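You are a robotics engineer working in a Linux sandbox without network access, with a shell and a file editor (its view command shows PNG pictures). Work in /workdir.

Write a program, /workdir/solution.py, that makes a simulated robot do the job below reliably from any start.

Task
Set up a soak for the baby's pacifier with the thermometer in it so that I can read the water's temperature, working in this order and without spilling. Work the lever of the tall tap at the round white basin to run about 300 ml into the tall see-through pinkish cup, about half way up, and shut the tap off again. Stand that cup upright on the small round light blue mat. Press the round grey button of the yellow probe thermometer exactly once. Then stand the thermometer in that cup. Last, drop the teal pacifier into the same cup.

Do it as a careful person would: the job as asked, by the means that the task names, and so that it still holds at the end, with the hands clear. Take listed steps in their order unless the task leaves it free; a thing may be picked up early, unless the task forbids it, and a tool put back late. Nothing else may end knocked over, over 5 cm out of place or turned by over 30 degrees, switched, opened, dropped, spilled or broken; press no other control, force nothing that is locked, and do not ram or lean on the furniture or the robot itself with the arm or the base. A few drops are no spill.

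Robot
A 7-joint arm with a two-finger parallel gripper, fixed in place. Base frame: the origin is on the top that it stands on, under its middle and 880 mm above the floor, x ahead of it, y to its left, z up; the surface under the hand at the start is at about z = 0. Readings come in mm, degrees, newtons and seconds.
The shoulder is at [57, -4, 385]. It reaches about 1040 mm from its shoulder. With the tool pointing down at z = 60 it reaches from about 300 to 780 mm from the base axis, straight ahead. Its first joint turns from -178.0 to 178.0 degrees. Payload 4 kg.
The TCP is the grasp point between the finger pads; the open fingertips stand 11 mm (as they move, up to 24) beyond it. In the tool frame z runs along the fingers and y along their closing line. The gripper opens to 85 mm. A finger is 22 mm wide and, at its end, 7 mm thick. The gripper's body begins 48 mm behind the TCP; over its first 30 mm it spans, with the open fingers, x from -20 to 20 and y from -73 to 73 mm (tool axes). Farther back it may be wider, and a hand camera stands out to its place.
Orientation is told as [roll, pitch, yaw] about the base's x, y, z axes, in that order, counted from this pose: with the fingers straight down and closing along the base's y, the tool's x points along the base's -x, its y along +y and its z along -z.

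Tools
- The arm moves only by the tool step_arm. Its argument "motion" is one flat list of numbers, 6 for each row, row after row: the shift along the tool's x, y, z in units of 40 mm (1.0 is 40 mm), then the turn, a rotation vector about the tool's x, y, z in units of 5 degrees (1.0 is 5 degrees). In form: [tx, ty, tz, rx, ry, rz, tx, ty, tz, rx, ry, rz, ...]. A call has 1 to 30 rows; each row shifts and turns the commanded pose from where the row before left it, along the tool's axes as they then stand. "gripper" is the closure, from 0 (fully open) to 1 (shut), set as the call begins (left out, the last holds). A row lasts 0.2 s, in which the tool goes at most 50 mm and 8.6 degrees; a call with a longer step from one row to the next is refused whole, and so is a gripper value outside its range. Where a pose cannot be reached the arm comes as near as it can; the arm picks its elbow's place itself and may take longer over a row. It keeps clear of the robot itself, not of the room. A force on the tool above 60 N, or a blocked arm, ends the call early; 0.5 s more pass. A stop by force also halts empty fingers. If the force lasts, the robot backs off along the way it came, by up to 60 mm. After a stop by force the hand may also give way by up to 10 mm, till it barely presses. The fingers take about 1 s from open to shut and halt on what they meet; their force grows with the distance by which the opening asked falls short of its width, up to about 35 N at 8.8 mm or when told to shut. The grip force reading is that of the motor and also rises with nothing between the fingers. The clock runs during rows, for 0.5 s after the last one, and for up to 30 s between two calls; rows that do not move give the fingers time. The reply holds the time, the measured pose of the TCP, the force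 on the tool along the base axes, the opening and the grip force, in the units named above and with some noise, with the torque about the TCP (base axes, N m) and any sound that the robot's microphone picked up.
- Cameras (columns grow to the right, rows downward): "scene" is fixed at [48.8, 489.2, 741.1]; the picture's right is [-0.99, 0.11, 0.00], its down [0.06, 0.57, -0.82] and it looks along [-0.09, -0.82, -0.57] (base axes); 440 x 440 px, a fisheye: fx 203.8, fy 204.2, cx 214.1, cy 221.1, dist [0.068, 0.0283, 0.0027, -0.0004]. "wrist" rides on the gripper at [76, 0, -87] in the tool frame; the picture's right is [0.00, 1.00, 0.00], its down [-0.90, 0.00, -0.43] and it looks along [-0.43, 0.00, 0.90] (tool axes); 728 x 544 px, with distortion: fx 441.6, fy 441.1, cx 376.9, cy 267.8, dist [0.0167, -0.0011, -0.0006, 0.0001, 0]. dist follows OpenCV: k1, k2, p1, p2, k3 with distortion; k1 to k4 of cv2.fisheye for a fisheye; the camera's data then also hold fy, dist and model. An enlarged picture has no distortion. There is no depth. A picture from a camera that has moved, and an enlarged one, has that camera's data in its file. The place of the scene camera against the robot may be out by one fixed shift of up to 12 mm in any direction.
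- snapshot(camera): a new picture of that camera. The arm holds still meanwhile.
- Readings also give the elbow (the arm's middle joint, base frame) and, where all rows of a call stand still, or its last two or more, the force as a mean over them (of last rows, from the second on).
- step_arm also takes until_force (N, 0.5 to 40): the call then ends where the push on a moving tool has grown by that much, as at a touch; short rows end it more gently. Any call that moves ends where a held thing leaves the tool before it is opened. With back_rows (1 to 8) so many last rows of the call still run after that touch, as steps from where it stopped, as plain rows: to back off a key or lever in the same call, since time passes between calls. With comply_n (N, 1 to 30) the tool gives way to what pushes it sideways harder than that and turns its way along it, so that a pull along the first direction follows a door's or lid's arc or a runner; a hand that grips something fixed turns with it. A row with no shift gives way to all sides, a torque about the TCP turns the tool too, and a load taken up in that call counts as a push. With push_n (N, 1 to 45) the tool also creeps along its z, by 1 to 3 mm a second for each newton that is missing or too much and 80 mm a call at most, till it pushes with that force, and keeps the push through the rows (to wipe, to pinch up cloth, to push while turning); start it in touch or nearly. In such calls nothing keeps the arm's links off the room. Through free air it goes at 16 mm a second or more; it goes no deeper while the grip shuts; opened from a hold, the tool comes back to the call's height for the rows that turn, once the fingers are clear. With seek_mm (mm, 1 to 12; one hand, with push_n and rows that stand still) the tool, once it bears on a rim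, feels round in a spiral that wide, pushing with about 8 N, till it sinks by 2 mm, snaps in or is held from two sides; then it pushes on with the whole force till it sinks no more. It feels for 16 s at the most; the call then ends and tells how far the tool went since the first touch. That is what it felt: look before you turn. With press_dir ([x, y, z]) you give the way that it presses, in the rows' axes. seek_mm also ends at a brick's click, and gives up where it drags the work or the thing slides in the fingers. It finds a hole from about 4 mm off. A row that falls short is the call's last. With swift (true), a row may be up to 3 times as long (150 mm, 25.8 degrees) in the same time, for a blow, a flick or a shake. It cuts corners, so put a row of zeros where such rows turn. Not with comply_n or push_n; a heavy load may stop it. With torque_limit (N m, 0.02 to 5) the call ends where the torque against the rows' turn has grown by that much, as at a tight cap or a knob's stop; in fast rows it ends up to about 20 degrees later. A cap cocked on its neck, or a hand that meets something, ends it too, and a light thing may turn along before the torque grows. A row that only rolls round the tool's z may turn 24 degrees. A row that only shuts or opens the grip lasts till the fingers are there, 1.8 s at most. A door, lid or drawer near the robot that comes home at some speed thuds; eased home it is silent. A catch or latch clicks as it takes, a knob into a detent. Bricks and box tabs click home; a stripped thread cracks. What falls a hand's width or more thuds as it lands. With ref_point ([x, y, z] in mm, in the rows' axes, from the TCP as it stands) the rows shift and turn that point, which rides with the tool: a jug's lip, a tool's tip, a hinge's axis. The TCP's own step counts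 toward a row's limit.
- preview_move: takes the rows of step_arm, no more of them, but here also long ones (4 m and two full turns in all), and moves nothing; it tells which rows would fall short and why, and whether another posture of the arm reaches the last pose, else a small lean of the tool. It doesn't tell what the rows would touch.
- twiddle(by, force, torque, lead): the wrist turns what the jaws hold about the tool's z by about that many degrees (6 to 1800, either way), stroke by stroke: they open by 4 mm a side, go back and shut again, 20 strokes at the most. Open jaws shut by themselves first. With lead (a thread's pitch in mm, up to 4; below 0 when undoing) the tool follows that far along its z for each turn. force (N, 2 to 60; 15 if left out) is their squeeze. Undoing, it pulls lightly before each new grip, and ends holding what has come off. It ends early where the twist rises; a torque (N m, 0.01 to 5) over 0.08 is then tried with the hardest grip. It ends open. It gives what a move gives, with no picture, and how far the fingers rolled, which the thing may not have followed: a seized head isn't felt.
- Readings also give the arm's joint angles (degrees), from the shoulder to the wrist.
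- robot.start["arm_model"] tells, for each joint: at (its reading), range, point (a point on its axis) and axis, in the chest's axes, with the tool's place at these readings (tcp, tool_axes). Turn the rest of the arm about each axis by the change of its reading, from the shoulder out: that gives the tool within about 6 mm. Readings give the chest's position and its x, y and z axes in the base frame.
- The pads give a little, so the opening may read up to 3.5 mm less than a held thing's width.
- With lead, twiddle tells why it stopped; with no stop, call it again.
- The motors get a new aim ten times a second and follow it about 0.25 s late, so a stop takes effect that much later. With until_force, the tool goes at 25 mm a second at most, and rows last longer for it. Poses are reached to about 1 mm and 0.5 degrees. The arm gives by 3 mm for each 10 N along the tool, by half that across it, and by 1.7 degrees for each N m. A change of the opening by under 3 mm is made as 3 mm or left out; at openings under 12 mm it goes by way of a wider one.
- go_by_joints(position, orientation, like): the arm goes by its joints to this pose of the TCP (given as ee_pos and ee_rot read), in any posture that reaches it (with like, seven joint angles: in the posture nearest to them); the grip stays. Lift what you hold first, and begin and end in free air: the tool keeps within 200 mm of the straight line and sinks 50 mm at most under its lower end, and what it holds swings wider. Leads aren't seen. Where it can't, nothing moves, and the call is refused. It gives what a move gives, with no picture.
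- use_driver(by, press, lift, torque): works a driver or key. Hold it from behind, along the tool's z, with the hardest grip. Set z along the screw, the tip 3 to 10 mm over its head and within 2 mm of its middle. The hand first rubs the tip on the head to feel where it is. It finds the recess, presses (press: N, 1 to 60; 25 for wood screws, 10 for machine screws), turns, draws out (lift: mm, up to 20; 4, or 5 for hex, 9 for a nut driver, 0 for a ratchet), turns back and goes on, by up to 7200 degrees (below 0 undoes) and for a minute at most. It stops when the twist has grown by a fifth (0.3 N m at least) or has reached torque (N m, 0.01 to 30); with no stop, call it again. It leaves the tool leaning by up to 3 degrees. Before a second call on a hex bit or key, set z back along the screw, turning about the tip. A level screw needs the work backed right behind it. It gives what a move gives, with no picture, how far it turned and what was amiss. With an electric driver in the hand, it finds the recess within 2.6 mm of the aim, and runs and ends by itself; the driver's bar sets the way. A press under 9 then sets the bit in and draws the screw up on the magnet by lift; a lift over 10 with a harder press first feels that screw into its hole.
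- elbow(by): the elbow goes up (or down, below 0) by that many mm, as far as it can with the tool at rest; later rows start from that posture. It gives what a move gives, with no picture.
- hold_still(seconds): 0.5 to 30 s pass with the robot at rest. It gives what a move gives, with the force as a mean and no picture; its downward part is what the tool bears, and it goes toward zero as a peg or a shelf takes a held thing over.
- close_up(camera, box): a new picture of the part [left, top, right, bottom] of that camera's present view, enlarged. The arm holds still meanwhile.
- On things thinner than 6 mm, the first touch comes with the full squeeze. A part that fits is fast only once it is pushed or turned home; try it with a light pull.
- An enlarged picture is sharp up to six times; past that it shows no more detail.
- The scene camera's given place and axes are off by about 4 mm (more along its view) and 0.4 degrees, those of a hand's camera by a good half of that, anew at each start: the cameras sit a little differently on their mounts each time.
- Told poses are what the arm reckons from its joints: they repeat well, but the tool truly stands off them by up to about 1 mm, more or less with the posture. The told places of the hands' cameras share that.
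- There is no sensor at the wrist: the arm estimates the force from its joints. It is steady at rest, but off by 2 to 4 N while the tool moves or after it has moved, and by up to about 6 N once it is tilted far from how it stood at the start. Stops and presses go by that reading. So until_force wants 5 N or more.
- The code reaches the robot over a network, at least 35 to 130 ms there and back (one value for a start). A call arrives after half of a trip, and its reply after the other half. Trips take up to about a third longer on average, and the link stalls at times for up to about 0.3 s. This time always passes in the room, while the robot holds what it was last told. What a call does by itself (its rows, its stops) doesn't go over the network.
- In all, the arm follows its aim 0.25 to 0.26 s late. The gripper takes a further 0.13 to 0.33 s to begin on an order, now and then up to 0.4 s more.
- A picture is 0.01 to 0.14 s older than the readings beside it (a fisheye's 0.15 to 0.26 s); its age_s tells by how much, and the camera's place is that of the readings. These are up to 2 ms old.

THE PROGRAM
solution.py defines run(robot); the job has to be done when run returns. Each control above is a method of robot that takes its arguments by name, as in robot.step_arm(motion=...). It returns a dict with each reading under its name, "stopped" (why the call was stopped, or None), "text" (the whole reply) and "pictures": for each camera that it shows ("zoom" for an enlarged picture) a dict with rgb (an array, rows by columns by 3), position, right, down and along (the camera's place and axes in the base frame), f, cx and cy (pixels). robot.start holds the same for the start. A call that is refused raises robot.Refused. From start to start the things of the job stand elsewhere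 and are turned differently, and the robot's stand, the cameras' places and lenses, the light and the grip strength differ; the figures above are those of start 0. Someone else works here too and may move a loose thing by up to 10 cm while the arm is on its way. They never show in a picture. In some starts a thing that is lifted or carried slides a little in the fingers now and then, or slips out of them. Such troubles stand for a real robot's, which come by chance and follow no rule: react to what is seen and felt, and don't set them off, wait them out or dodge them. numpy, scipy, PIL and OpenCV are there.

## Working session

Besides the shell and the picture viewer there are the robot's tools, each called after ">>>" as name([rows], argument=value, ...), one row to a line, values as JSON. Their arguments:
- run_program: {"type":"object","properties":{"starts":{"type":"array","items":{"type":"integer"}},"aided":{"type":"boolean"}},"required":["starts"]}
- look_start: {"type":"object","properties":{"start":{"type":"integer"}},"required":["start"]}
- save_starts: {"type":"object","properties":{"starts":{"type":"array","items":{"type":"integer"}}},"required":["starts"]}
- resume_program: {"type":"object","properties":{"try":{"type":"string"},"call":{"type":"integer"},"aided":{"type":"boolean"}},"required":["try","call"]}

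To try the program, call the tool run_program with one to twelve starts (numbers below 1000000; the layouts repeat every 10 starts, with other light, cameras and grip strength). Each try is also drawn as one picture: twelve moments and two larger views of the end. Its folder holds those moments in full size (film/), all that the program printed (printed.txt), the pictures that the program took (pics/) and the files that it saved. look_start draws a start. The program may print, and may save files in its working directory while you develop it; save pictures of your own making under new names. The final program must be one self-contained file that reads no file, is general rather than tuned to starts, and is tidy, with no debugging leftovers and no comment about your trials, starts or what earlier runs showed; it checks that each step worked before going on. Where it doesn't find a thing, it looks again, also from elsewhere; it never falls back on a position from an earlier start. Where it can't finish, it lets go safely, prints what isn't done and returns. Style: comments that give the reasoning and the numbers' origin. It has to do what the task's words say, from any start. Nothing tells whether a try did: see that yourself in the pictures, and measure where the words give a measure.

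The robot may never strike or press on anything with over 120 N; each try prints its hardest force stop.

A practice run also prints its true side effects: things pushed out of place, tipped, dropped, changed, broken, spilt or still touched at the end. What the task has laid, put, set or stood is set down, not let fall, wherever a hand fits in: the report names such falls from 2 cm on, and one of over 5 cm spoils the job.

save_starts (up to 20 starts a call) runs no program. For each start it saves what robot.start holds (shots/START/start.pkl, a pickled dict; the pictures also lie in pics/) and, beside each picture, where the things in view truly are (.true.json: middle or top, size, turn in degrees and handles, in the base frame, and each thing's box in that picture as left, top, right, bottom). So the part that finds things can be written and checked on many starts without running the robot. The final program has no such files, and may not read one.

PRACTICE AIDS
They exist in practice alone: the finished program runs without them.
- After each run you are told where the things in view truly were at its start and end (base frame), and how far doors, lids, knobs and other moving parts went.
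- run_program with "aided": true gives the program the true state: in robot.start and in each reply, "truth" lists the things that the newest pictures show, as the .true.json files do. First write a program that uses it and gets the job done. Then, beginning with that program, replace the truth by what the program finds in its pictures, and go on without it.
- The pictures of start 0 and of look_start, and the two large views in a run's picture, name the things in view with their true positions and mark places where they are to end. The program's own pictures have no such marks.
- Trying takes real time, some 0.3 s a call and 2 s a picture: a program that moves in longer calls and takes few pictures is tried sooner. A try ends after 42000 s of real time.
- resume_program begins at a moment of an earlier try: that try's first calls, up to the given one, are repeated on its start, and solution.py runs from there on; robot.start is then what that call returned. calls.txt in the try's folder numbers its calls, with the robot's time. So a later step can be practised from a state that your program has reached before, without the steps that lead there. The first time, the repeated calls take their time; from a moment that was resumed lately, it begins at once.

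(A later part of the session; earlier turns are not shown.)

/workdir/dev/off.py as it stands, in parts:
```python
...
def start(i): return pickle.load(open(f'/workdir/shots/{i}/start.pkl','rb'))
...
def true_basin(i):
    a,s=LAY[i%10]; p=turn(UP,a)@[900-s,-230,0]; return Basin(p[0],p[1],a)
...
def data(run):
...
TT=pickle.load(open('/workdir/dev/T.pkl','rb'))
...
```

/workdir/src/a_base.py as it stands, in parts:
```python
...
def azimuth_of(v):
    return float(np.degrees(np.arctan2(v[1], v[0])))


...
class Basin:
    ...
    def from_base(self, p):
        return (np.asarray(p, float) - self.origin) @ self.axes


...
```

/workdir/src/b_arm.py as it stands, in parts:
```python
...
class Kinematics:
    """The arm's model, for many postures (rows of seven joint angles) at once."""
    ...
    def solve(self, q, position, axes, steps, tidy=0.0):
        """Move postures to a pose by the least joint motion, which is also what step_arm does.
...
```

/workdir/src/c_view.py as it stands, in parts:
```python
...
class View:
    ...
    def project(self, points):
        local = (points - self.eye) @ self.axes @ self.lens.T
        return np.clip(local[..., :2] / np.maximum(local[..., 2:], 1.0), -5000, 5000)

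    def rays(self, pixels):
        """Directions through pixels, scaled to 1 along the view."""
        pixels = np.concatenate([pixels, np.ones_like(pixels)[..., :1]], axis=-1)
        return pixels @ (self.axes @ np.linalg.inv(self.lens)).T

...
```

View /tmp/m.png

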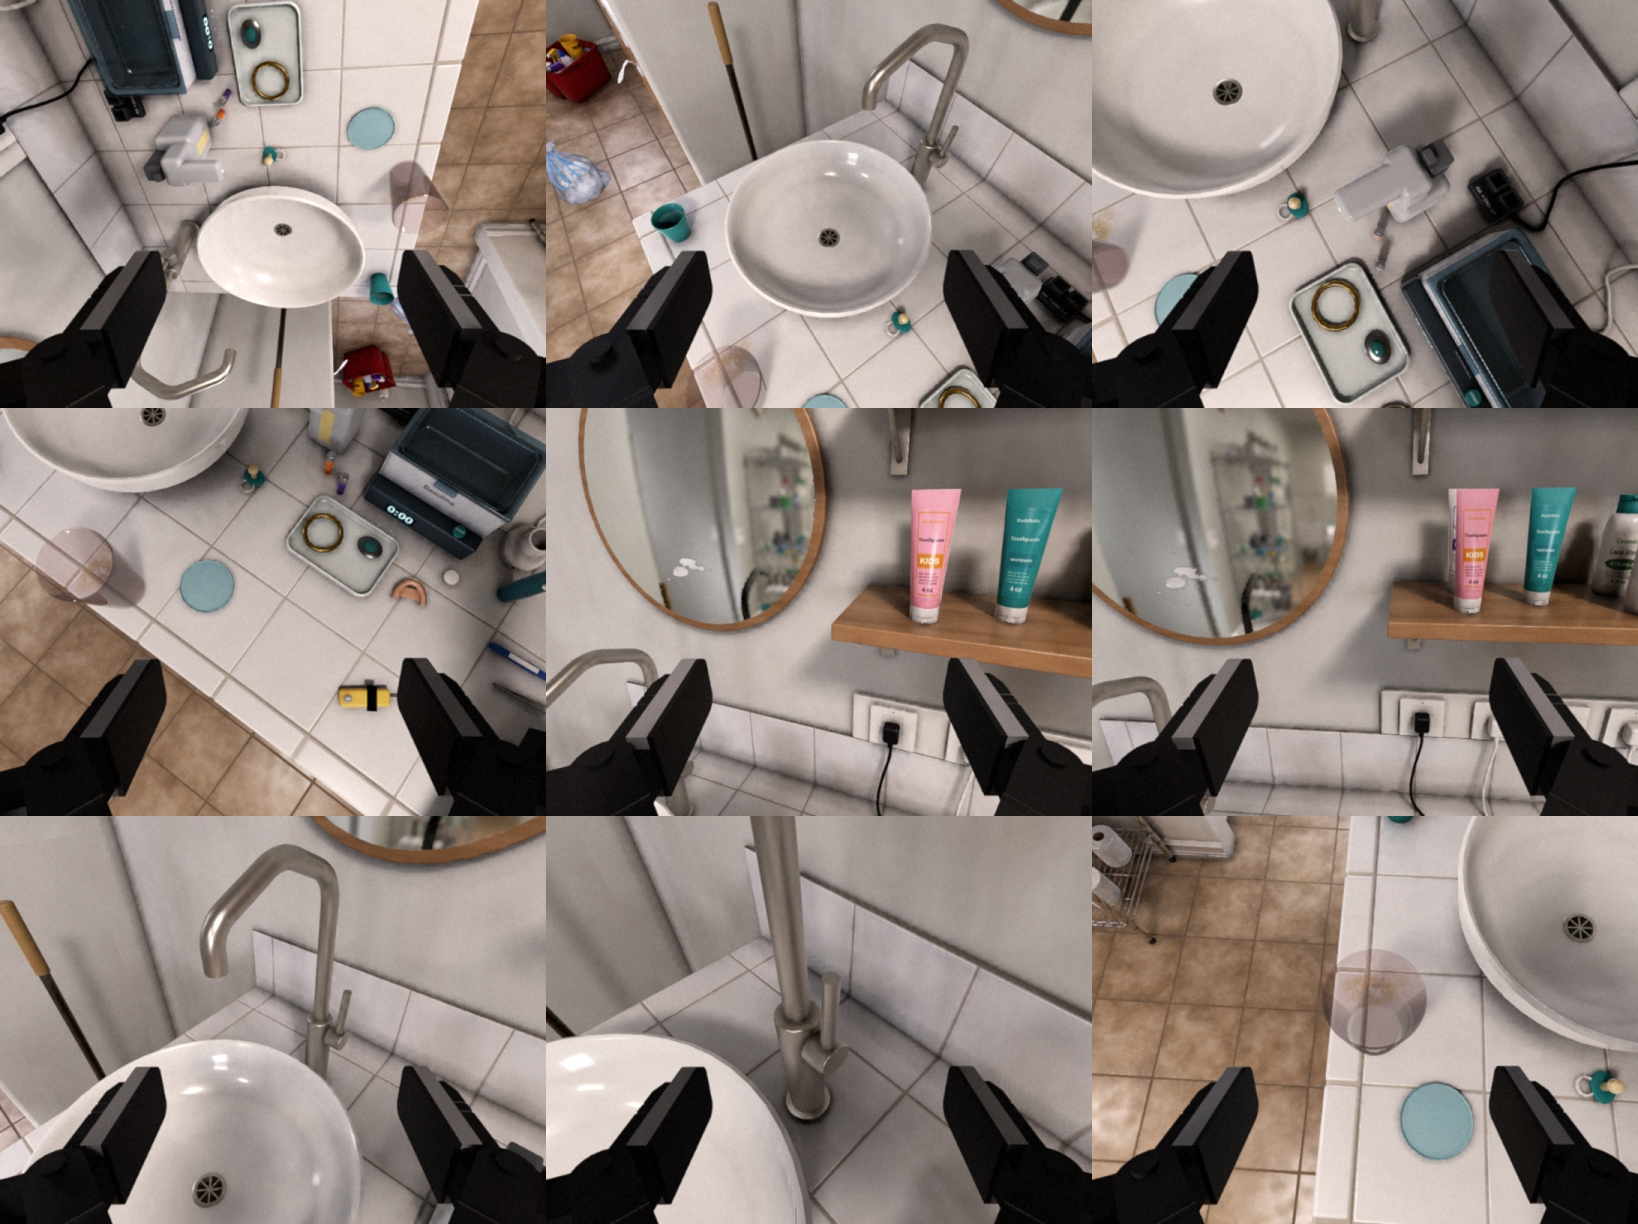

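```bash
cd /workdir; cat > dev/t17.py <<'E'
exec(open('/workdir/dev/off.py').read())
i,D=data('014_start10'); b=true_basin(i)
def tri(obs):
    A=np.zeros((3,3));c=np.zeros(3)
    for v,uv in obs:
        d=v.rays(np.array(uv,float)); d/=np.linalg.norm(d); M=np.eye(3)-np.outer(d,d);A+=M;c+=M@v.eye
    P=np.linalg.solve(A,c); return b.from_base(P),[np.linalg.norm(v.project(P)-uv).round(1) for v,uv in obs]
s=D['shelf']
print(tri([(s[0],(381.3,285.3)),(s[1],(396,286.7))]))
print(tri([(s[0],(381.3,309.3)),(s[1],(397.3,306.7))]))
print(tri([(s[0],(426.7,240)),(s[1],(400,238.7))]))
f=lambda x,y,ox:((x-ox)/.75,(y-408)/.75)
print('plug',tri([(s[0],f(891,733,546)),(s[1],f(1422,722,1092))]))
print('bracket',tri([(s[0],f(887,652,546)),(s[1],f(1414,645,1092))]))
print('tube',tri([(s[0],f(936,490,546)),(s[1],f(1478,490,1092))]))
print('upper br',tri([(s[0],f(899,474,546)),(s[1],f(1420,474,1092))]))
print('mirror',tri([(s[0],f(728,630,546)),(s[1],f(1238,643,1092))]))
print([t for n,t in D['lever'][0].truth.items()])
E
python3 dev/t17.py; cat runs/011_start0/calls.txt | cut -c1-150 | head -80
```

```text
(array([-342.9, -229.6,  482.6]), [np.float64(1.8), np.float64(1.8)])
(array([-344.6, -225.4,  462.9]), [np.float64(0.1), np.float64(0.1)])
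(array([-340.1, -408.3,  475.8]), [np.float64(1.1), np.float64(1.1)])
plug (array([-402.3, -386.6,  213.9]), [np.float64(0.4), np.float64(0.3)])
bracket (array([-381.9, -409.1,  364.8]), [np.float64(0.4), np.float64(0.3)])
tube (array([-443.4, -283.9,  631.7]), [np.float64(0.7), np.float64(0.6)])
upper br (array([-380.5, -422.6,  654.6]), [np.float64(0.1), np.float64(0.1)])
mirror (array([ -45.6, -413.5,  354.6]), [np.float64(0.2), np.float64(0.3)])
[{'name': 'measuring cup', 'centre': [739.0, 50.0, 68.0], 'size': [100.0, 95.0, 135.0], 'yaw': -91.0, 'tilt': 0, 'foot_top_z': [0.0, 135.0]}, {'name': 'drip mat', 'centre': [627.0, -34.0, 2.0], 'size': [92.0, 92.0, 4.0], 'yaw': -73.0, 'tilt': 0, 'foot_top_z': [0.0, 4.0]}, {'name': 'probe thermometer', 'centre': [274.0, -62.0, 7.0], 'size': [170.0, 28.0, 14.0], 'yaw': -143.0, 'tilt': 0, 'foot_top_z': [0.0, 14.0]}, {'name': 'pacifier', 'centre': [681.0, -234.0, 17.0], 'size': [42.0, 51.0, 36.0], 'yaw': 180.0, 'tilt': 0, 'foot_top_z': [-1.0, 35.0]}, {'name': 'counter tap', 'centre': [866.0, -480.0, 152.0], 'handles': [[860.0, -480.0, 205.0]], 'moves': 'turns', 'axis': [-1.0, 0.0, 0.0], 'pivot': [870.0, -480.0, 135.0], 'now': 0.0, 'shut_open': [0.0, 45.0]}, {'name': 'automatic soap dispenser', 'centre': [615.0, -369.0, 85.0], 'size': [75.0, 138.0, 170.0], 'yaw': 180.0, 'tilt': 0, 'foot_top_z': [0.0, 170.0]}, {'name': 'battery charger', 'centre': [545.0, -515.0, 21.0], 'size': [70.0, 55.0, 41.0], 'yaw': 180.0, 'tilt': 0, 'foot_top_z': [0.0, 41.0]}, {'name': 'gold bangle', 'centre': [520.0, -225.0, 9.0], 'size': [73.0, 73.0, 9.0], 'yaw': 180.0, 'tilt': 0, 'foot_top_z': [4.0, 13.0]}, {'name': 'ultrasonic cleaner lid', 'centre': [400.0, -414.0, 106.0], 'handles': [[400.0, -340.0, 106.0]], 'moves': 'turns', 'axis': [1.0, 0.0, 0.0], 'pivot':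 [400.0, -483.0, 102.0], 'now': -0.0, 'shut_open': [0.0, 105.0]}, {'name': 'jewelry dish', 'centre': [480.0, -225.0, 7.0], 'size': [170.0, 120.0, 14.0], 'yaw': 180.0, 'tilt': 0, 'foot_top_z': [0.0, 14.0]}, {'name': 'toothpaste tube', 'centre': [457.0, -514.0, 558.0], 'size': [51.0, 35.0, 144.0], 'yaw': -171.0, 'tilt': 0, 'foot_top_z': [487.0, 630.0]}]
1 7.7 s go_by_joints
2 10.1 s step_arm
3 13.8 s step_arm
4 13.9 s snapshot
5 16.6 s step_arm
6 16.7 s snapshot
7 18.1 s step_arm
8 18.2 s snapshot
9 19.4 s step_arm
10 21.0 s step_arm
11 21.1 s snapshot
12 23.9 s step_arm
13 24.0 s snapshot
14 26.3 s step_arm
15 26.4 s snapshot
16 31.0 s step_arm
17 31.1 s snapshot
18 33.3 s step_arm
19 33.4 s snapshot
20 35.2 s step_arm
21 35.3 s snapshot
22 36.9 s step_arm
23 38.5 s step_arm
24 40.3 s step_arm
25 42.5 s step_arm
26 42.6 s snapshot
27 43.6 s step_arm
28 43.7 s snapshot
29 45.6 s step_arm
30 46.6 s step_arm
31 48.5 s step_arm
32 48.6 s snapshot
33 50.3 s hold_still
34 50.4 s snapshot
35 52.0 s hold_still
36 52.1 s snapshot
37 53.8 s hold_still
38 53.9 s snapshot
39 54.0 s close_up
40 55.8 s step_arm
41 56.9 s step_arm
42 58.9 s step_arm
43 59.0 s snapshot
44 60.2 s step_arm
45 60.3 s snapshot
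46 62.8 s step_arm
47 63.8 s step_arm
48 63.9 s snapshot
49 65.4 s step_arm
50 65.5 s snapshot
51 67.2 s step_arm
52 67.3 s snapshot
53 69.1 s step_arm
54 71.8 s step_arm
55 71.9 s snapshot
56 73.5 s step_arm
57 73.6 s snapshot
58 76.0 s step_arm
59 76.2 s snapshot
60 78.2 s step_arm
61 78.3 s snapshot
62 82.4 s step_arm
63 82.5 s snapshot
64 85.0 s step_arm
65 85.2 s snapshot
66 87.5 s step_arm
67 87.6 s snapshot
68 89.8 s step_arm
69 90.0 s snapshot
70 92.3 s step_arm
71 92.4 s snapshot
72 95.4 s go_by_joints
73 97.8 s step_arm
74 99.0 s step_arm
75 99.2 s snapshot
76 99.3 s close_up
77 100.5 s step_arm
78 101.6 s hold_still
79 104.7 s step_arm
80 104.8 s snapshot
```

```bash
cd /workdir; grep -h -o "heard[^']*" runs/*/printed.txt | sort | uniq -c; ls runs/011_start0/pics/*.png | tr '\n' ' ' | sed 's/runs\/011_start0\/pics\///g'; echo; ls runs/012_start0/pics/*.png | sed 's/.*\///' | tr '\n' ' '; echo; ls runs/010_start0/pics/*.png | sed 's/.*\///'| tr '\n' ' '; cat runs/011_start0/printed.txt | cut -c1-220; cat runs/012_start0/printed.txt | cut -c1-220
```

```text
      1 heard: click
063_wrist.png 065_wrist.png 069_wrist.png 071_wrist.png 074_wrist.png 076_wrist.png 079_wrist.png 081_wrist.png 084_wrist.png 086_wrist.png 088_wrist.png 093_wrist.png 094_zoom.png 099_wrist.png 102_wrist.png 103_wrist.png 104_zoom.png 
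104_wrist.png 107_wrist.png 109_wrist.png 111_wrist.png 114_wrist.png 116_wrist.png 118_wrist.png 121_wrist.png 123_wrist.png 125_wrist.png 128_wrist.png 130_wrist.png 132_wrist.png 134_wrist.png 137_wrist.png 139_wrist.png 141_wrist.png 144_wrist.png 146_wrist.png 148_wrist.png 151_wrist.png 152_wrist.png 153_zoom.png 
018_wrist.png 020_wrist.png 023_wrist.png 025_wrist.png 027_wrist.png 034_wrist.png 036_wrist.png 041_wrist.png 043_wrist.png 045_wrist.png 048_wrist.png 049_zoom.png 054_wrist.png 056_wrist.png 059_wrist.png 062_wrist.png 063_wrist.png 064_zoom.png move [ 901. -259.  199.] [  7.  38. 169.] err 1.0 [-19.4, 69.1, -12.2, 39.3, 23.0, 35.3, -8.3] [0.3, 1.5, 2.5] 67.2
   TRUE {'name': 'measuring cup', 'centre': [899.0, -302.0, 80.0], 'yaw': -103.0, 'tilt': 0, 'foot_top_z': [12.0, 147.0]}
move [ 911. -259.  139.] [  7.  38. 169.] err 0.9 [-18.2, 75.0, -10.0, 36.9, 23.3, 31.3, -10.1] [0.6, 0.7, 1.1] 69.1
grip 0 -> 8.8 34.9 [0.4, 1.0, 1.3] [0.15, 0.0, 0.08] 71.8
   TRUE {'name': 'measuring cup', 'centre': [899.0, -304.0, 80.0], 'yaw': -102.0, 'tilt': 0, 'foot_top_z': [12.0, 148.0]}
move [ 911. -259.  164.] [  7.  38. 169.] err 0.6 [-18.3, 73.1, -10.6, 36.6, 22.8, 33.5, -9.3] [0.3, 1.3, -3.0] 73.5
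   TRUE {'name': 'measuring cup', 'centre': [900.0, -304.0, 106.0], 'yaw': -102.0, 'tilt': 0, 'foot_top_z': [38.0, 173.0]}
move [ 862. -197.  227.] [  7.  38. 169.] err 1.7 [-13.5, 57.9, -5.0, 59.0, 23.9, 26.9, -18.8] [0.4, 0.0, -2.8] 76.0
   TRUE {'name': 'measuring cup', 'centre': [851.0, -242.0, 167.0], 'yaw': -102.0, 'tilt': 0, 'foot_top_z': [99.0, 235.0]}
move [ 812. -157.  277.] [  7.  38. 169.] err 1.4 [-9.4, 46.5, -1.9, 73.0, 24.2, 24.7, -23.4] [-0.2, -1.0, -1.1] 78.2
   TRUE {'name': 'measuring cup', 'centre': [800.0, -202.0, 219.0], 'yaw': -102.0, 'tilt': 0, 'foot_top_z': [151.0, 287.0]}
move [629.  10. 277.] [   7.   38. -179.] err 1.0 [21.0, 26.4, 19.6, 115.3, 29.0, 3.1, -35.5] [1.3, -1.8, -2.6] 82.4
   TRUE {'name': 'measuring cup', 'centre': [627.0, -36.0, 218.0], 'yaw': -90.0, 'tilt': 1, 'foot_top_z': [150.0, 287.0]}
move [629.  10. 147.] [   7.   38. -179.] err 0.8 [28.2, 47.0, 31.4, 120.0, 23.9, -21.0, -39.1] [0.1, -0.6, -1.2] 85.0
   TRUE {'name': 'measuring cup', 'centre': [627.0, -36.0, 87.0], 'yaw': -89.0, 'tilt': 0, 'foot_top_z': [19.0, 156.0]}
STOP stopped in row 9: the force on the tool changed by as much as was asked; the commanded pose now lies on the row's line, as far along as the tool got
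move [629.  10. 122.] [   7.   38. -179.] err 8.8 [28.6, 49.7, 31.8, 120.3, 22.0, -24.1, -38.7] [-0.1, 0.4, 0.3] 87.5
   TRUE {'name': 'measuring cup', 'centre': [627.0, -35.0, 72.0], 'yaw': -89.0, 'tilt': 0, 'foot_top_z': [4.0, 139.0]}
grip 36 -> 36.4 0.0 [-0.7, 0.5, 2.0] [-0.07, -0.13, 0.12] 89.8
   TRUE {'name': 'measuring cup', 'centre': [628.0, -35.0, 72.0], 'yaw': -89.0, 'tilt': 0, 'foot_top_z': [4.0, 139.0]}
move [630.  10. 231.] [   7.   38. -179.] err 0.2 [25.9, 33.4, 26.7, 117.9, 27.6, -6.1, -37.6] [0.6, 0.2, 3.5] 92.3
   TRUE {'name': 'measuring cup', 'centre': [628.0, -35.0, 72.0], 'yaw': -89.0, 'tilt': 0, 'foot_top_z': [4.0, 139.0]}
gj [332.4 -18.  200.2] [-4.4, 17.2, -0.4, 134.6, 0.2, 28.1, 3.6] 95.4 None
grip 0 -> 0.0 25.0 [0.2, 0.6, 0.2] [-0.08, -0.03, 0.09] 97.8
move [333. -18.  67.] [  0.   0. 180.] err 0.5 [-4.0, 43.4, 0.1, 139.5, 0.6, -2.9, 3.8] [-1.2, -0.4, 2.4] 99.0
move [333. -18.  47.] [  0.   0. 180.] err 1.4 [-4.0, 47.7, 0.1, 139.1, 0.4, -7.0, 3.5] [-0.6, 0.2, 2.6] 100.5
time_s: 101.6
ee_pos: [334.1, -18.4, 46.8]
ee_rot: [0.0, 0.2, 179.8]
ft_force: [-0.5, 0.3, 2.7]
mean force: [-0.55, 0.28, 2.67]
ft_torque: [-0.06, -0.19, -0.01]
width: 0.0
grasp_force: 25.6
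joint angles: [-4.0, 47.6, 0.1, 139.2, 0.4, -7.0, 3.5]
elbow: [370.0, -27.0, 668.1]
chest position: [0.0, 0.2, 384.9]
chest axes: [[1.0, 0.0, 0.0], [0.0, 1.0, 0.0], [0.0, 0.0, 1.0]]
STOP stopped in row 12: the force on the tool changed by as much as was asked; the commanded pose now lies on the row's line, as far along as the tool got
move [333. -18.  34.] [  0.   0. 180.] err 6.5 [-4.0, 48.9, 0.1, 138.7, 0.4, -7.3, 3.5] [-0.3, 0.4, 4.9] 104.7
time_s: 104.7
ee_pos: [333.4, -18.4, 40.5]
ee_rot: [0.0, -0.3, 179.8]
ft_force: [-0.3, 0.4, 4.9]
ft_torque: [0.08, 0.06, -0.02]
width: 0.0
grasp_force: 24.9
joint angles: [-4.0, 48.9, 0.1, 138.7, 0.4, -7.3, 3.5]
elbow: [376.1, -28.0, 662.1]
joints allow a turn about the tool's z of: [260.0, -250.0]
chest position: [0.0, 0.2, 384.9]
chest axes: [[1.0, 0.0, 0.0], [0.0, 1.0, 0.0], [0.0, 0.0, 1.0]]
heard: click
stopped in row 12: the force on the tool changed by as much as was asked; the commanded pose now lies on the row's line, as far along as the tool got
   TRUE {'name': 'probe thermometer start button', 'centre': [333.0, -19.0, 15.0], 'handles': [[333.0, -19.0, 17.0]], 'now': 1.2}
move [333. -18.  82.] [  0.   0. 180.] err 1.4 [-3.9, 40.5, 0.0, 139.4, 0.6, 0.3, 3.6] [1.3, 0.1, 0.9] 106.4
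   TRUE {'name': 'probe thermometer start button', 'centre': [333.0, -19.0, 16.0], 'handles': [[333.0, -19.0, 18.0]], 'now': -0.0}
   TRUE {'name': 'probe thermometer', 'centre': [274.0, -62.0, 7.0], 'yaw': -143.0, 'tilt': 0, 'foot_top_z': [0.0, 14.0]}
move [332. -19.  86.] [   0.  -15. -143.] err 0.3 [7.0, 42.3, 3.0, 128.2, 16.0, 22.6, 16.7] [0.3, 2.7, 2.3] 108.0
   TRUE {'name': 'probe thermometer start button', 'centre': [333.0, -19.0, 16.0], 'handles': [[333.0, -19.0, 18.0]], 'now': -0.0}
   TRUE {'name': 'probe thermometer', 'centre': [274.0, -62.0, 7.0], 'yaw': -143.0, 'tilt': 0, 'foot_top_z': [0.0, 14.0]}
move [332. -19.  27.] [   0.  -15. -143.] err 0.5 [8.5, 52.5, 5.0, 127.0, 16.7, 13.9, 15.1] [-0.1, 1.2, 2.8] 111.1
   TRUE {'name': 'probe thermometer start button', 'centre': [333.0, -19.0, 16.0], 'handles': [[333.0, -19.0, 18.0]], 'now': -0.0}
   TRUE {'name': 'probe thermometer', 'centre': [274.0, -62.0, 7.0], 'yaw': -143.0, 'tilt': 0, 'foot_top_z': [0.0, 14.0]}
grip 0 -> 28.1 34.9 [0.8, 1.0, 2.6] [-0.17, -0.01, 0.06] 113.7
   TRUE {'name': 'probe thermometer start button', 'centre': [332.0, -18.0, 16.0], 'handles': [[332.0, -18.0, 18.0]], 'now': -0.0}
   TRUE {'name': 'probe thermometer', 'centre': [274.0, -62.0, 7.0], 'yaw': -143.0, 'tilt': 0, 'foot_top_z': [0.0, 14.0]}
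tip in tool [-146.9    0.6   60.5]
move [332. -19. 227.] [   0.  -15. -143.] err 0.3 [2.8, 20.9, -2.5, 122.4, 11.3, 50.1, 23.4] [1.1, 2.5, 0.0] 116.2
   TRUE {'name': 'probe thermometer start button', 'centre': [332.0, -18.0, 216.0], 'handles': [[332.0, -18.0, 218.0]], 'now': -0.0}
   TRUE {'name': 'probe thermometer', 'centre': [274.0, -62.0, 207.0], 'yaw': -143.0, 'tilt': 0, 'foot_top_z': [199.0, 214.0]}
gj [627.8 -34.1 327.9] [64.4, 51.8, 63.6, 120.9, -69.7, -16.5, 5.3] 123.8 None
   TRUE {'name': 'probe thermometer start button', 'centre': [635.0, -42.0, 327.0], 'handles': [[634.0, -41.0, 328.0]], 'now': -0.0}
   TRUE {'name': 'probe thermometer', 'centre': [636.0, -43.0, 254.0], 'yaw': 141.0, 'tilt': 83, 'foot_top_z': [169.0, 339.0]}
move [628. -34. 193.] [  0.  68. 140.] err 1.5 [54.0, 65.0, 44.2, 120.0, -60.8, -30.1, -17.3] [-0.1, -0.8, 2.2] 126.4
   TRUE {'name': 'measuring cup', 'centre': [627.0, -34.0, 72.0], 'yaw': -89.0, 'tilt': 0, 'foot_top_z': [4.0, 139.0]}
   TRUE {'name': 'probe thermometer start button', 'centre': [634.0, -42.0, 193.0], 'handles': [[633.0, -40.0, 193.0]], 'now': -0.0}
   TRUE {'name': 'probe thermometer', 'centre': [634.0, -41.0, 119.0], 'yaw': 140.0, 'tilt': 83, 'foot_top_z': [34.0, 204.0]}
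move [644. -48. 172.] [  0.  60. 140.] err 0.4 [46.9, 61.9, 42.3, 116.4, -54.7, -23.9, -15.7] [0.7, 1.2, 0.7] 128.5
   TRUE {'name': 'measuring cup', 'centre': [627.0, -34.0, 72.0], 'yaw': -89.0, 'tilt': 0, 'foot_top_z': [4.0, 139.0]}
   TRUE {'name': 'probe thermometer start button', 'centre': [652.0, -57.0, 170.0], 'handles': [[650.0, -56.0, 170.0]], 'now': -0.0}
   TRUE {'name': 'probe thermometer', 'centre': [644.0, -51.0, 97.0], 'yaw': 141.0, 'tilt': 75, 'foot_top_z': [13.0, 181.0]}
grip 50 -> 50.0 0.0 [0.9, 0.9, 1.6] [0.05, 0.04, -0.11] 130.7
   TRUE {'name': 'measuring cup', 'centre': [627.0, -34.0, 72.0], 'yaw': -89.0, 'tilt': 0, 'foot_top_z': [4.0, 139.0]}
   TRUE {'name': 'probe thermometer start button', 'centre': [652.0, -55.0, 164.0], 'handles': [[651.0, -54.0, 164.0]], 'now': -0.0}
   TRUE {'name': 'probe thermometer', 'centre': [645.0, -50.0, 91.0], 'yaw': 142.0, 'tilt': 76, 'foot_top_z': [6.0, 175.0]}
move [618. -26. 232.] [  0.  60. 140.] err 0.9 [57.3, 55.7, 52.3, 120.7, -61.6, -16.4, -7.3] [1.8, 0.0, 0.1] 132.6
   TRUE {'name': 'measuring cup', 'centre': [627.0, -34.0, 72.0], 'yaw': -89.0, 'tilt': 0, 'foot_top_z': [4.0, 139.0]}
   TRUE {'name': 'probe thermometer start button', 'centre': [652.0, -55.0, 164.0], 'handles': [[651.0, -54.0, 164.0]], 'now': -0.0}
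   TRUE {'name': 'probe thermometer', 'centre': [645.0, -50.0, 91.0], 'yaw': 142.0, 'tilt': 76, 'foot_top_z': [6.0, 175.0]}
move [618. -26. 292.] [  0.  60. 140.] err 0.6 [65.5, 54.3, 68.4, 120.0, -66.8, -3.3, 2.0] [0.4, -0.9, 0.4] 133.8
   TRUE {'name': 'measuring cup', 'centre': [627.0, -34.0, 72.0], 'yaw': -89.0, 'tilt': 0, 'foot_top_z': [4.0, 139.0]}
   TRUE {'name': 'probe thermometer start button', 'centre': [652.0, -55.0, 164.0], 'handles': [[651.0, -54.0, 164.0]], 'now': -0.0}
   TRUE {'name': 'probe thermometer', 'centre': [645.0, -50.0, 91.0], 'yaw': 142.0, 'tilt': 76, 'foot_top_z': [6.0, 175.0]}
gj [ 660.2 -234.1  199.7] [-20.5, 46.4, 4.8, 77.8, -10.6, 41.6, 20.3] 138.6 None
   TRUE {'name': 'pacifier', 'centre': [681.0, -234.0, 17.0], 'yaw': 180.0, 'tilt': 0, 'foot_top_z': [-1.0, 35.0]}
move [ 675. -241.   79.] [  0.  15. 170.] err 0.8 [-21.3, 59.0, 3.2, 76.0, -11.5, 30.9, 21.8] [-0.8, 1.5, 3.9] 140.0
   TRUE {'name': 'pacifier', 'centre': [681.0, -234.0, 17.0], 'yaw': 180.0, 'tilt': 0, 'foot_top_z': [-1.0, 35.0]}
move [ 675. -241.   39.] [  0.  15. 170.] err 1.4 [-21.8, 63.2, 2.4, 75.7, -11.7, 27.0, 22.4] [-0.5, 0.0, 3.8] 142.4
   TRUE {'name': 'pacifier', 'centre': [681.0, -234.0, 17.0], 'yaw': 180.0, 'tilt': 0, 'foot_top_z': [-1.0, 35.0]}
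grip 0 -> 12.1 35.1 [-0.4, -0.1, 4.3] [-0.04, -0.06, 0.17] 144.7
   TRUE {'name': 'pacifier', 'centre': [681.0, -233.0, 17.0], 'yaw': 180.0, 'tilt': 0, 'foot_top_z': [-1.0, 35.0]}
move [ 675. -241.   69.] [  0.  15. 170.] err 0.3 [-21.5, 60.0, 2.9, 76.0, -11.4, 29.9, 21.8] [-1.0, 0.2, -0.1] 146.2
   TRUE {'name': 'pacifier', 'centre': [682.0, -233.0, 48.0], 'yaw': 180.0, 'tilt': 0, 'foot_top_z': [31.0, 66.0]}
move [ 645. -241.  259.] [  0.  15. 170.] err 1.4 [-21.9, 40.9, 4.5, 76.6, -9.0, 48.5, 20.1] [1.5, 0.5, 2.1] 148.4
   TRUE {'name': 'pacifier', 'centre': [651.0, -234.0, 238.0], 'yaw': 180.0, 'tilt': 0, 'foot_top_z': [220.0, 256.0]}
move [614. -23. 244.] [  0.   0. 140.] err 0.7 [5.8, 41.3, 15.0, 77.8, -11.1, 62.0, -29.0] [1.9, 0.9, 0.9] 150.7
   TRUE {'name': 'pacifier', 'centre': [620.0, -17.0, 222.0], 'yaw': 150.0, 'tilt': 15, 'foot_top_z': [198.0, 245.0]}
move [614. -23. 154.] [  0.   0. 140.] err 1.4 [5.0, 48.5, 13.5, 81.8, -12.9, 51.4, -27.9] [1.1, -0.8, 2.8] 155.1
   TRUE {'name': 'probe thermometer', 'centre': [627.0, -15.0, 87.0], 'yaw': -134.0, 'tilt': 119, 'foot_top_z': [8.0, 165.0]}
   TRUE {'name': 'pacifier', 'centre': [620.0, -17.0, 133.0], 'yaw': 150.0, 'tilt': 15, 'foot_top_z': [110.0, 157.0]}
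grip 35 -> 35.5 0.3 [0.2, -0.8, 1.6] [-0.07, -0.12, 0.16] 157.4
   TRUE {'name': 'probe thermometer', 'centre': [626.0, -15.0, 87.0], 'yaw': -139.0, 'tilt': 118, 'foot_top_z': [7.0, 166.0]}
   TRUE {'name': 'pacifier', 'centre': [614.0, -24.0, 132.0], 'yaw': 151.0, 'tilt': 16, 'foot_top_z': [107.0, 156.0]}
move [614. -23. 304.] [  0.   0. 140.] err 1.2 [5.7, 37.9, 15.4, 72.0, -9.9, 71.3, -30.3] [0.3, 1.4, 0.7] 159.7
   TRUE {'name': 'probe thermometer start button', 'centre': [655.0, 5.0, 147.0], 'handles': [[656.0, 6.0, 146.0]], 'now': -0.0}
   TRUE {'name': 'probe thermometer', 'centre': [624.0, -20.0, 85.0], 'yaw': -144.0, 'tilt': 115, 'foot_top_z': [4.0, 166.0]}
   TRUE {'name': 'pacifier', 'centre': [636.0, -48.0, 48.0], 'yaw': 81.0, 'tilt': 70, 'foot_top_z': [17.0, 79.0]}
move [511.  16. 220.] [  0.  58. 156.] err 1.3 [27.1, 43.0, -3.5, 145.1, -50.5, -65.1, -6.0] [0.8, 0.9, 1.5] 164.4
   TRUE {'name': 'probe thermometer', 'centre': [624.0, -20.0, 85.0], 'yaw': -144.0, 'tilt': 115, 'foot_top_z': [4.0, 166.0]}
   TRUE {'name': 'pacifier', 'centre': [636.0, -48.0, 48.0], 'yaw': 82.0, 'tilt': 70, 'foot_top_z': [18.0, 79.0]}
```

```bash
cd /workdir; R=runs/011_start0/pics; Q=runs/012_start0/pics; python3 dev/mont.py /tmp/m.png 4 $R/063_wrist.png $R/069_wrist.png $R/074_wrist.png $R/076_wrist.png $R/079_wrist.png $R/081_wrist.png $R/086_wrist.png $R/088_wrist.png $R/093_wrist.png $R/102_wrist.png runs/010_start0/pics/027_wrist.png runs/010_start0/pics/041_wrist.png; cat dev/mont.py
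```

```text
import sys,glob,cv2,numpy as np
out=sys.argv[1];cols=int(sys.argv[2]);fs=sys.argv[3:]
ims=[]
for f in fs:
    im=cv2.imread(f); h,w=im.shape[:2]; s=min(728/w,544/h); im=cv2.resize(im,None,fx=s,fy=s,interpolation=cv2.INTER_AREA if s<1 else cv2.INTER_CUBIC)
    c=np.zeros((544,728,3),np.uint8); c[:im.shape[0],:im.shape[1]]=im[:544,:728]
    cv2.putText(c,'/'.join(f.split('/')[-3::2]),(5,20),0,.6,(0,0,255),2); ims.append(c)
while len(ims)%cols: ims.append(ims[0]*0)
cv2.imwrite(out,np.vstack([np.hstack(ims[i:i+cols]) for i in range(0,len(ims),cols)]))
```

View /tmp/m.png

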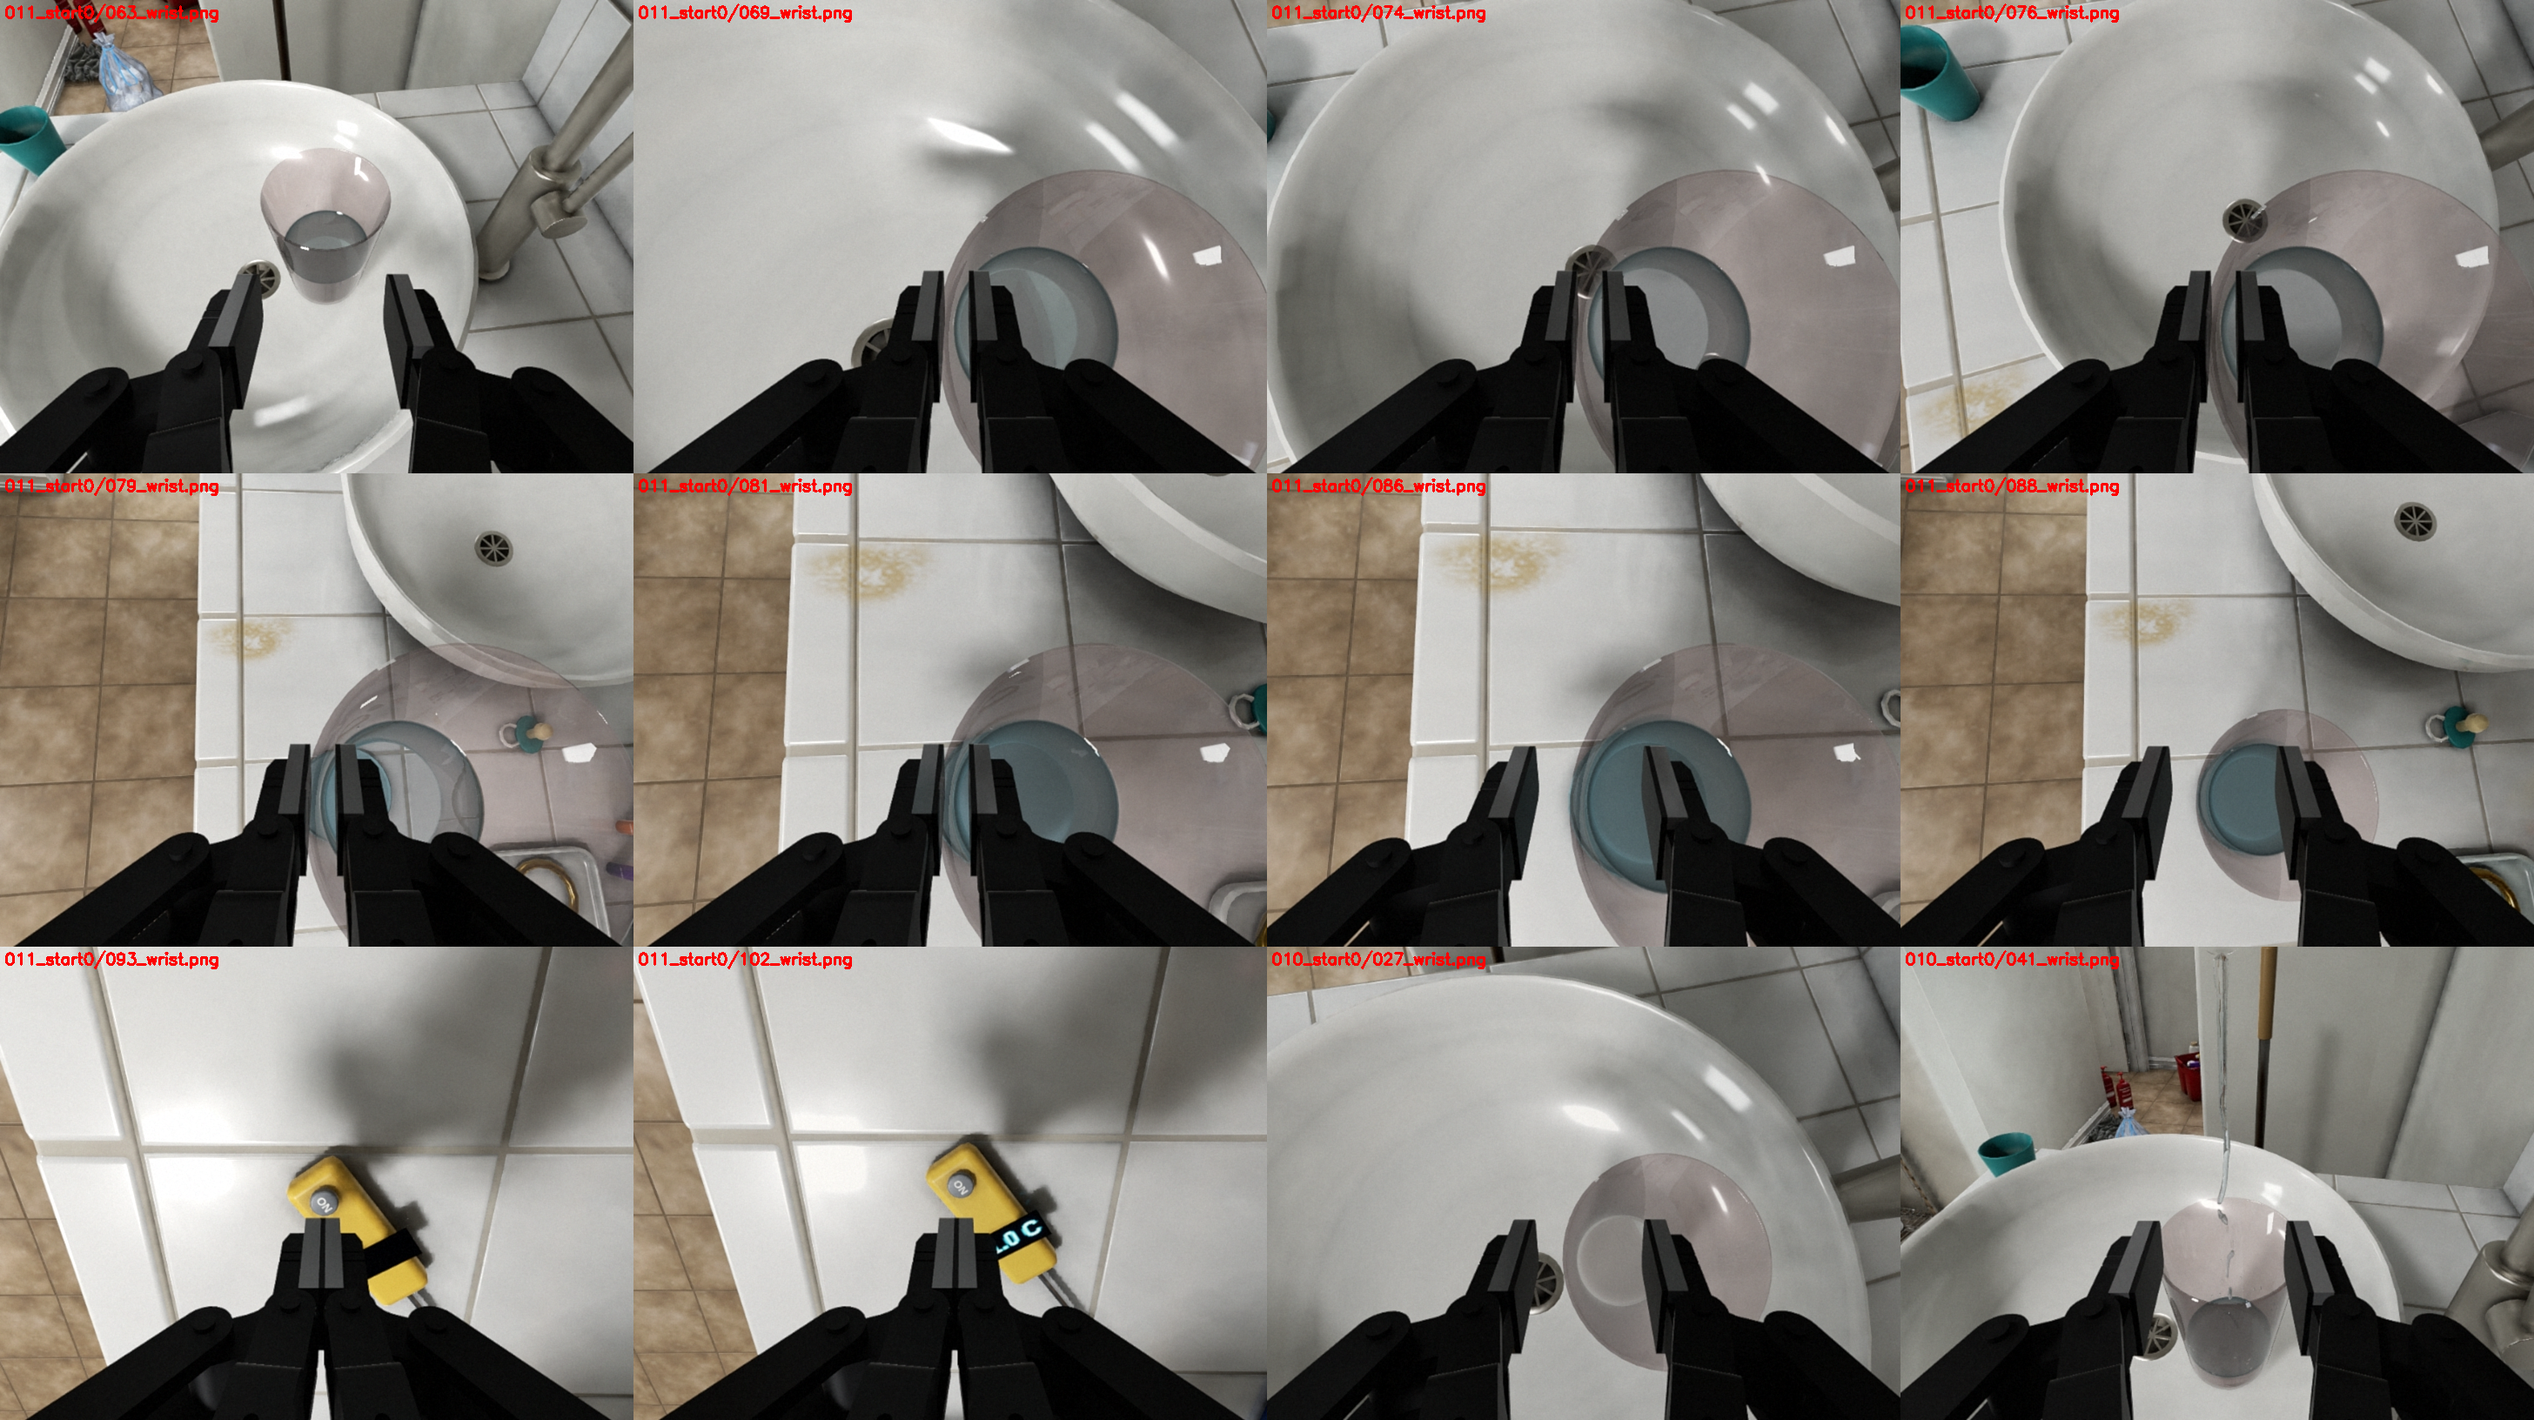

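```bash
cd /workdir; Q=runs/012_start0/pics; python3 dev/mont.py /tmp/m.png 4 $Q/107_wrist.png $Q/109_wrist.png $Q/114_wrist.png $Q/116_wrist.png $Q/121_wrist.png $Q/123_wrist.png $Q/125_wrist.png $Q/132_wrist.png $Q/139_wrist.png $Q/141_wrist.png $Q/148_wrist.png $Q/152_wrist.png; python3 - <<'E'
exec(open('/workdir/dev/off.py').read())
for l in range(10):
    T=TT[l]; b=true_basin(l); t=np.array(T['probe thermometer']); u=np.array(T.get('probe thermometer start button',[0,0,0]))
    print(l,'thermo',t,'r %.0f'%np.hypot(*t[:2]),'button r %.0f'%np.hypot(*u[:2]),'yaw-radial %.0f'%((azimuth_of(t-u)-azimuth_of(u)+180)%360-180),'bt',b.from_base(u)[:2],'mat',b.from_base(T['drip mat'])[:2],'r %.0f'%np.hypot(*T['drip mat'][:2]),'paci',b.from_base(T['pacifier'])[:2],'cup',b.from_base(T['measuring cup'])[:2])
k=Kinematics(start(0)); print(k.low,k.high)
for i in range(20):
    s=start(i); k=Kinematics(s); print(i,np.array(s['ee_pos']),np.array(s['joint angles']),'%.0f'%(azimuth_of(true_basin(i).origin)-azimuth_of(s['ee_pos']-k.points[1])))
E
```

```text
0 thermo [274. -62.   7.] r 281 button r 333 yaw-radial -140 bt [-567.  212.] mat [-273.  196.] r 628 paci [-219.   -4.] cup [-161.  280.]
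1 thermo [441.  15.   7.] r 441 button r 434 yaw-radial -89 bt [-375.  316.] mat [-267.   77.] r 555 paci [-245.  170.] cup [-159.  289.]
2 thermo [ 273. -269.    7.] r 383 button r 310 yaw-radial -1 bt [-589.6  233.5] mat [-265.7   55.3] r 658 paci [-283.4  180.5] cup [-196.4  301.4]
3 thermo [262. 224.   7.] r 345 button r 414 yaw-radial 164 bt [-439.9  173.4] mat [-220.  119.] r 640 paci [-263.8 -255.8] cup [-172.6  278.1]
4 thermo [377. -60.   7.] r 382 button r 373 yaw-radial -89 bt [-527.  243.] mat [-384.  272.] r 518 paci [-146. -205.] cup [-86. 278.]
5 thermo [224. 154.   7.] r 272 button r 345 yaw-radial 180 bt [-561.3  167.1] mat [-258.7   22.8] r 674 paci [-378.9  116.2] cup [-344.2  285.2]
6 thermo [370.  42.   7.] r 372 button r 351 yaw-radial -79 bt [-465.  336.] mat [-302.  158.] r 503 paci [-183.  136.] cup [-118.  286.]
7 thermo [324. 189.   7.] r 375 button r 448 yaw-radial -178 bt [-465.8  118.3] mat [-231.8   44. ] r 694 paci [-185.1 -144.1] cup [-178.8  289.4]
8 thermo [361. -66.   7.] r 367 button r 296 yaw-radial -17 bt [-506.  194.] mat [-95. 226.] r 705 paci [-243.   37.] cup [-269.  296.]
9 thermo [329. -14.   7.] r 329 button r 352 yaw-radial -114 bt [-553.  287.] mat [-235.   22.] r 697 paci [-197. -223.] cup [-198.  294.]
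[-175. -126. -175.    2. -175. -117. -175.] [175. 126. 175. 145. 175. 117. 175.]
0 [457.   54.6 464. ] [-40.4  34.6 -87.8  80.7  34.8  96.4 137.5] -23
1 [498.   -2.4 439.8] [132.6 -43.3  86.3  81.1  43.9  99.  140.9] -15
2 [ 222.  -402.8  435.1] [ -65.6   16.9    3.7   81.    -1.1   82.2 -110.7] 8
3 [150.8 344.6 475.6] [ 74.7   5.8  -0.3  87.6   0.   86.7 105. ] -46
4 [ 444.9 -115.   478.5] [  -1.4   12.    20.    80.1   -4.1   88.6 -158.9] 2
5 [189.6 418.7 401.6] [ 68.1  18.6  -6.3  84.9   2.1  76.6 105.4] -43
6 [481.1   2.4 397.9] [-45.   48.2 -95.6  87.3  48.3  95.9 133.3] -17
7 [245.1 389.  440.3] [ 62.1  16.5  -3.2  80.6   0.9  82.9 114.8] -35
8 [375.8  15.6 482.4] [-113.5  -33.6  -67.4   90.8  -31.5  101.6 -137. ] -18
9 [ 428.8 -164.9  443. ] [  11.5   15.3   47.8   86.3  -11.5   83.6 -143.4] 9
10 [ 439.8 -171.4  489.2] [  10.5   17.    50.    76.2  -12.9   92.5 -142.3] 9
11 [449.   97.9 445.1] [-30.7  24.6 -68.1  83.8  22.8  86.8 143.1] -31
12 [ 162.  -339.8  479.5] [ -69.8    5.4    4.3   87.2   -0.4   87.3 -106. ] 13
13 [128.2 441.8 422.3] [78.8 19.1 -3.2 80.3  1.  80.7 98. ] -52
14 [ 337.2 -312.5  448.4] [ -45.4   14.4    4.4   81.9   -1.1   83.8 -130.3] 33
15 [398.2 229.6 421.8] [ 12.9  16.1 -28.3  86.7   7.7  79.1 138.3] -4
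16 [454.7 115.8 492.2] [-22.3  22.2 -60.   74.   19.2  94.2 145.7] -33
17 [407.4 -97.  407.2] [  35.2   11.4   61.9   99.2  -10.4   75.5 -151.1] 46
18 [527.8 130.2 417.7] [-12.8  32.6 -51.5  71.8  24.9  86.8 144.6] -32
19 [ 532.1 -110.8  385.7] [  10.2   27.6   38.4   78.9  -17.2   79.2 -152. ] -2
```

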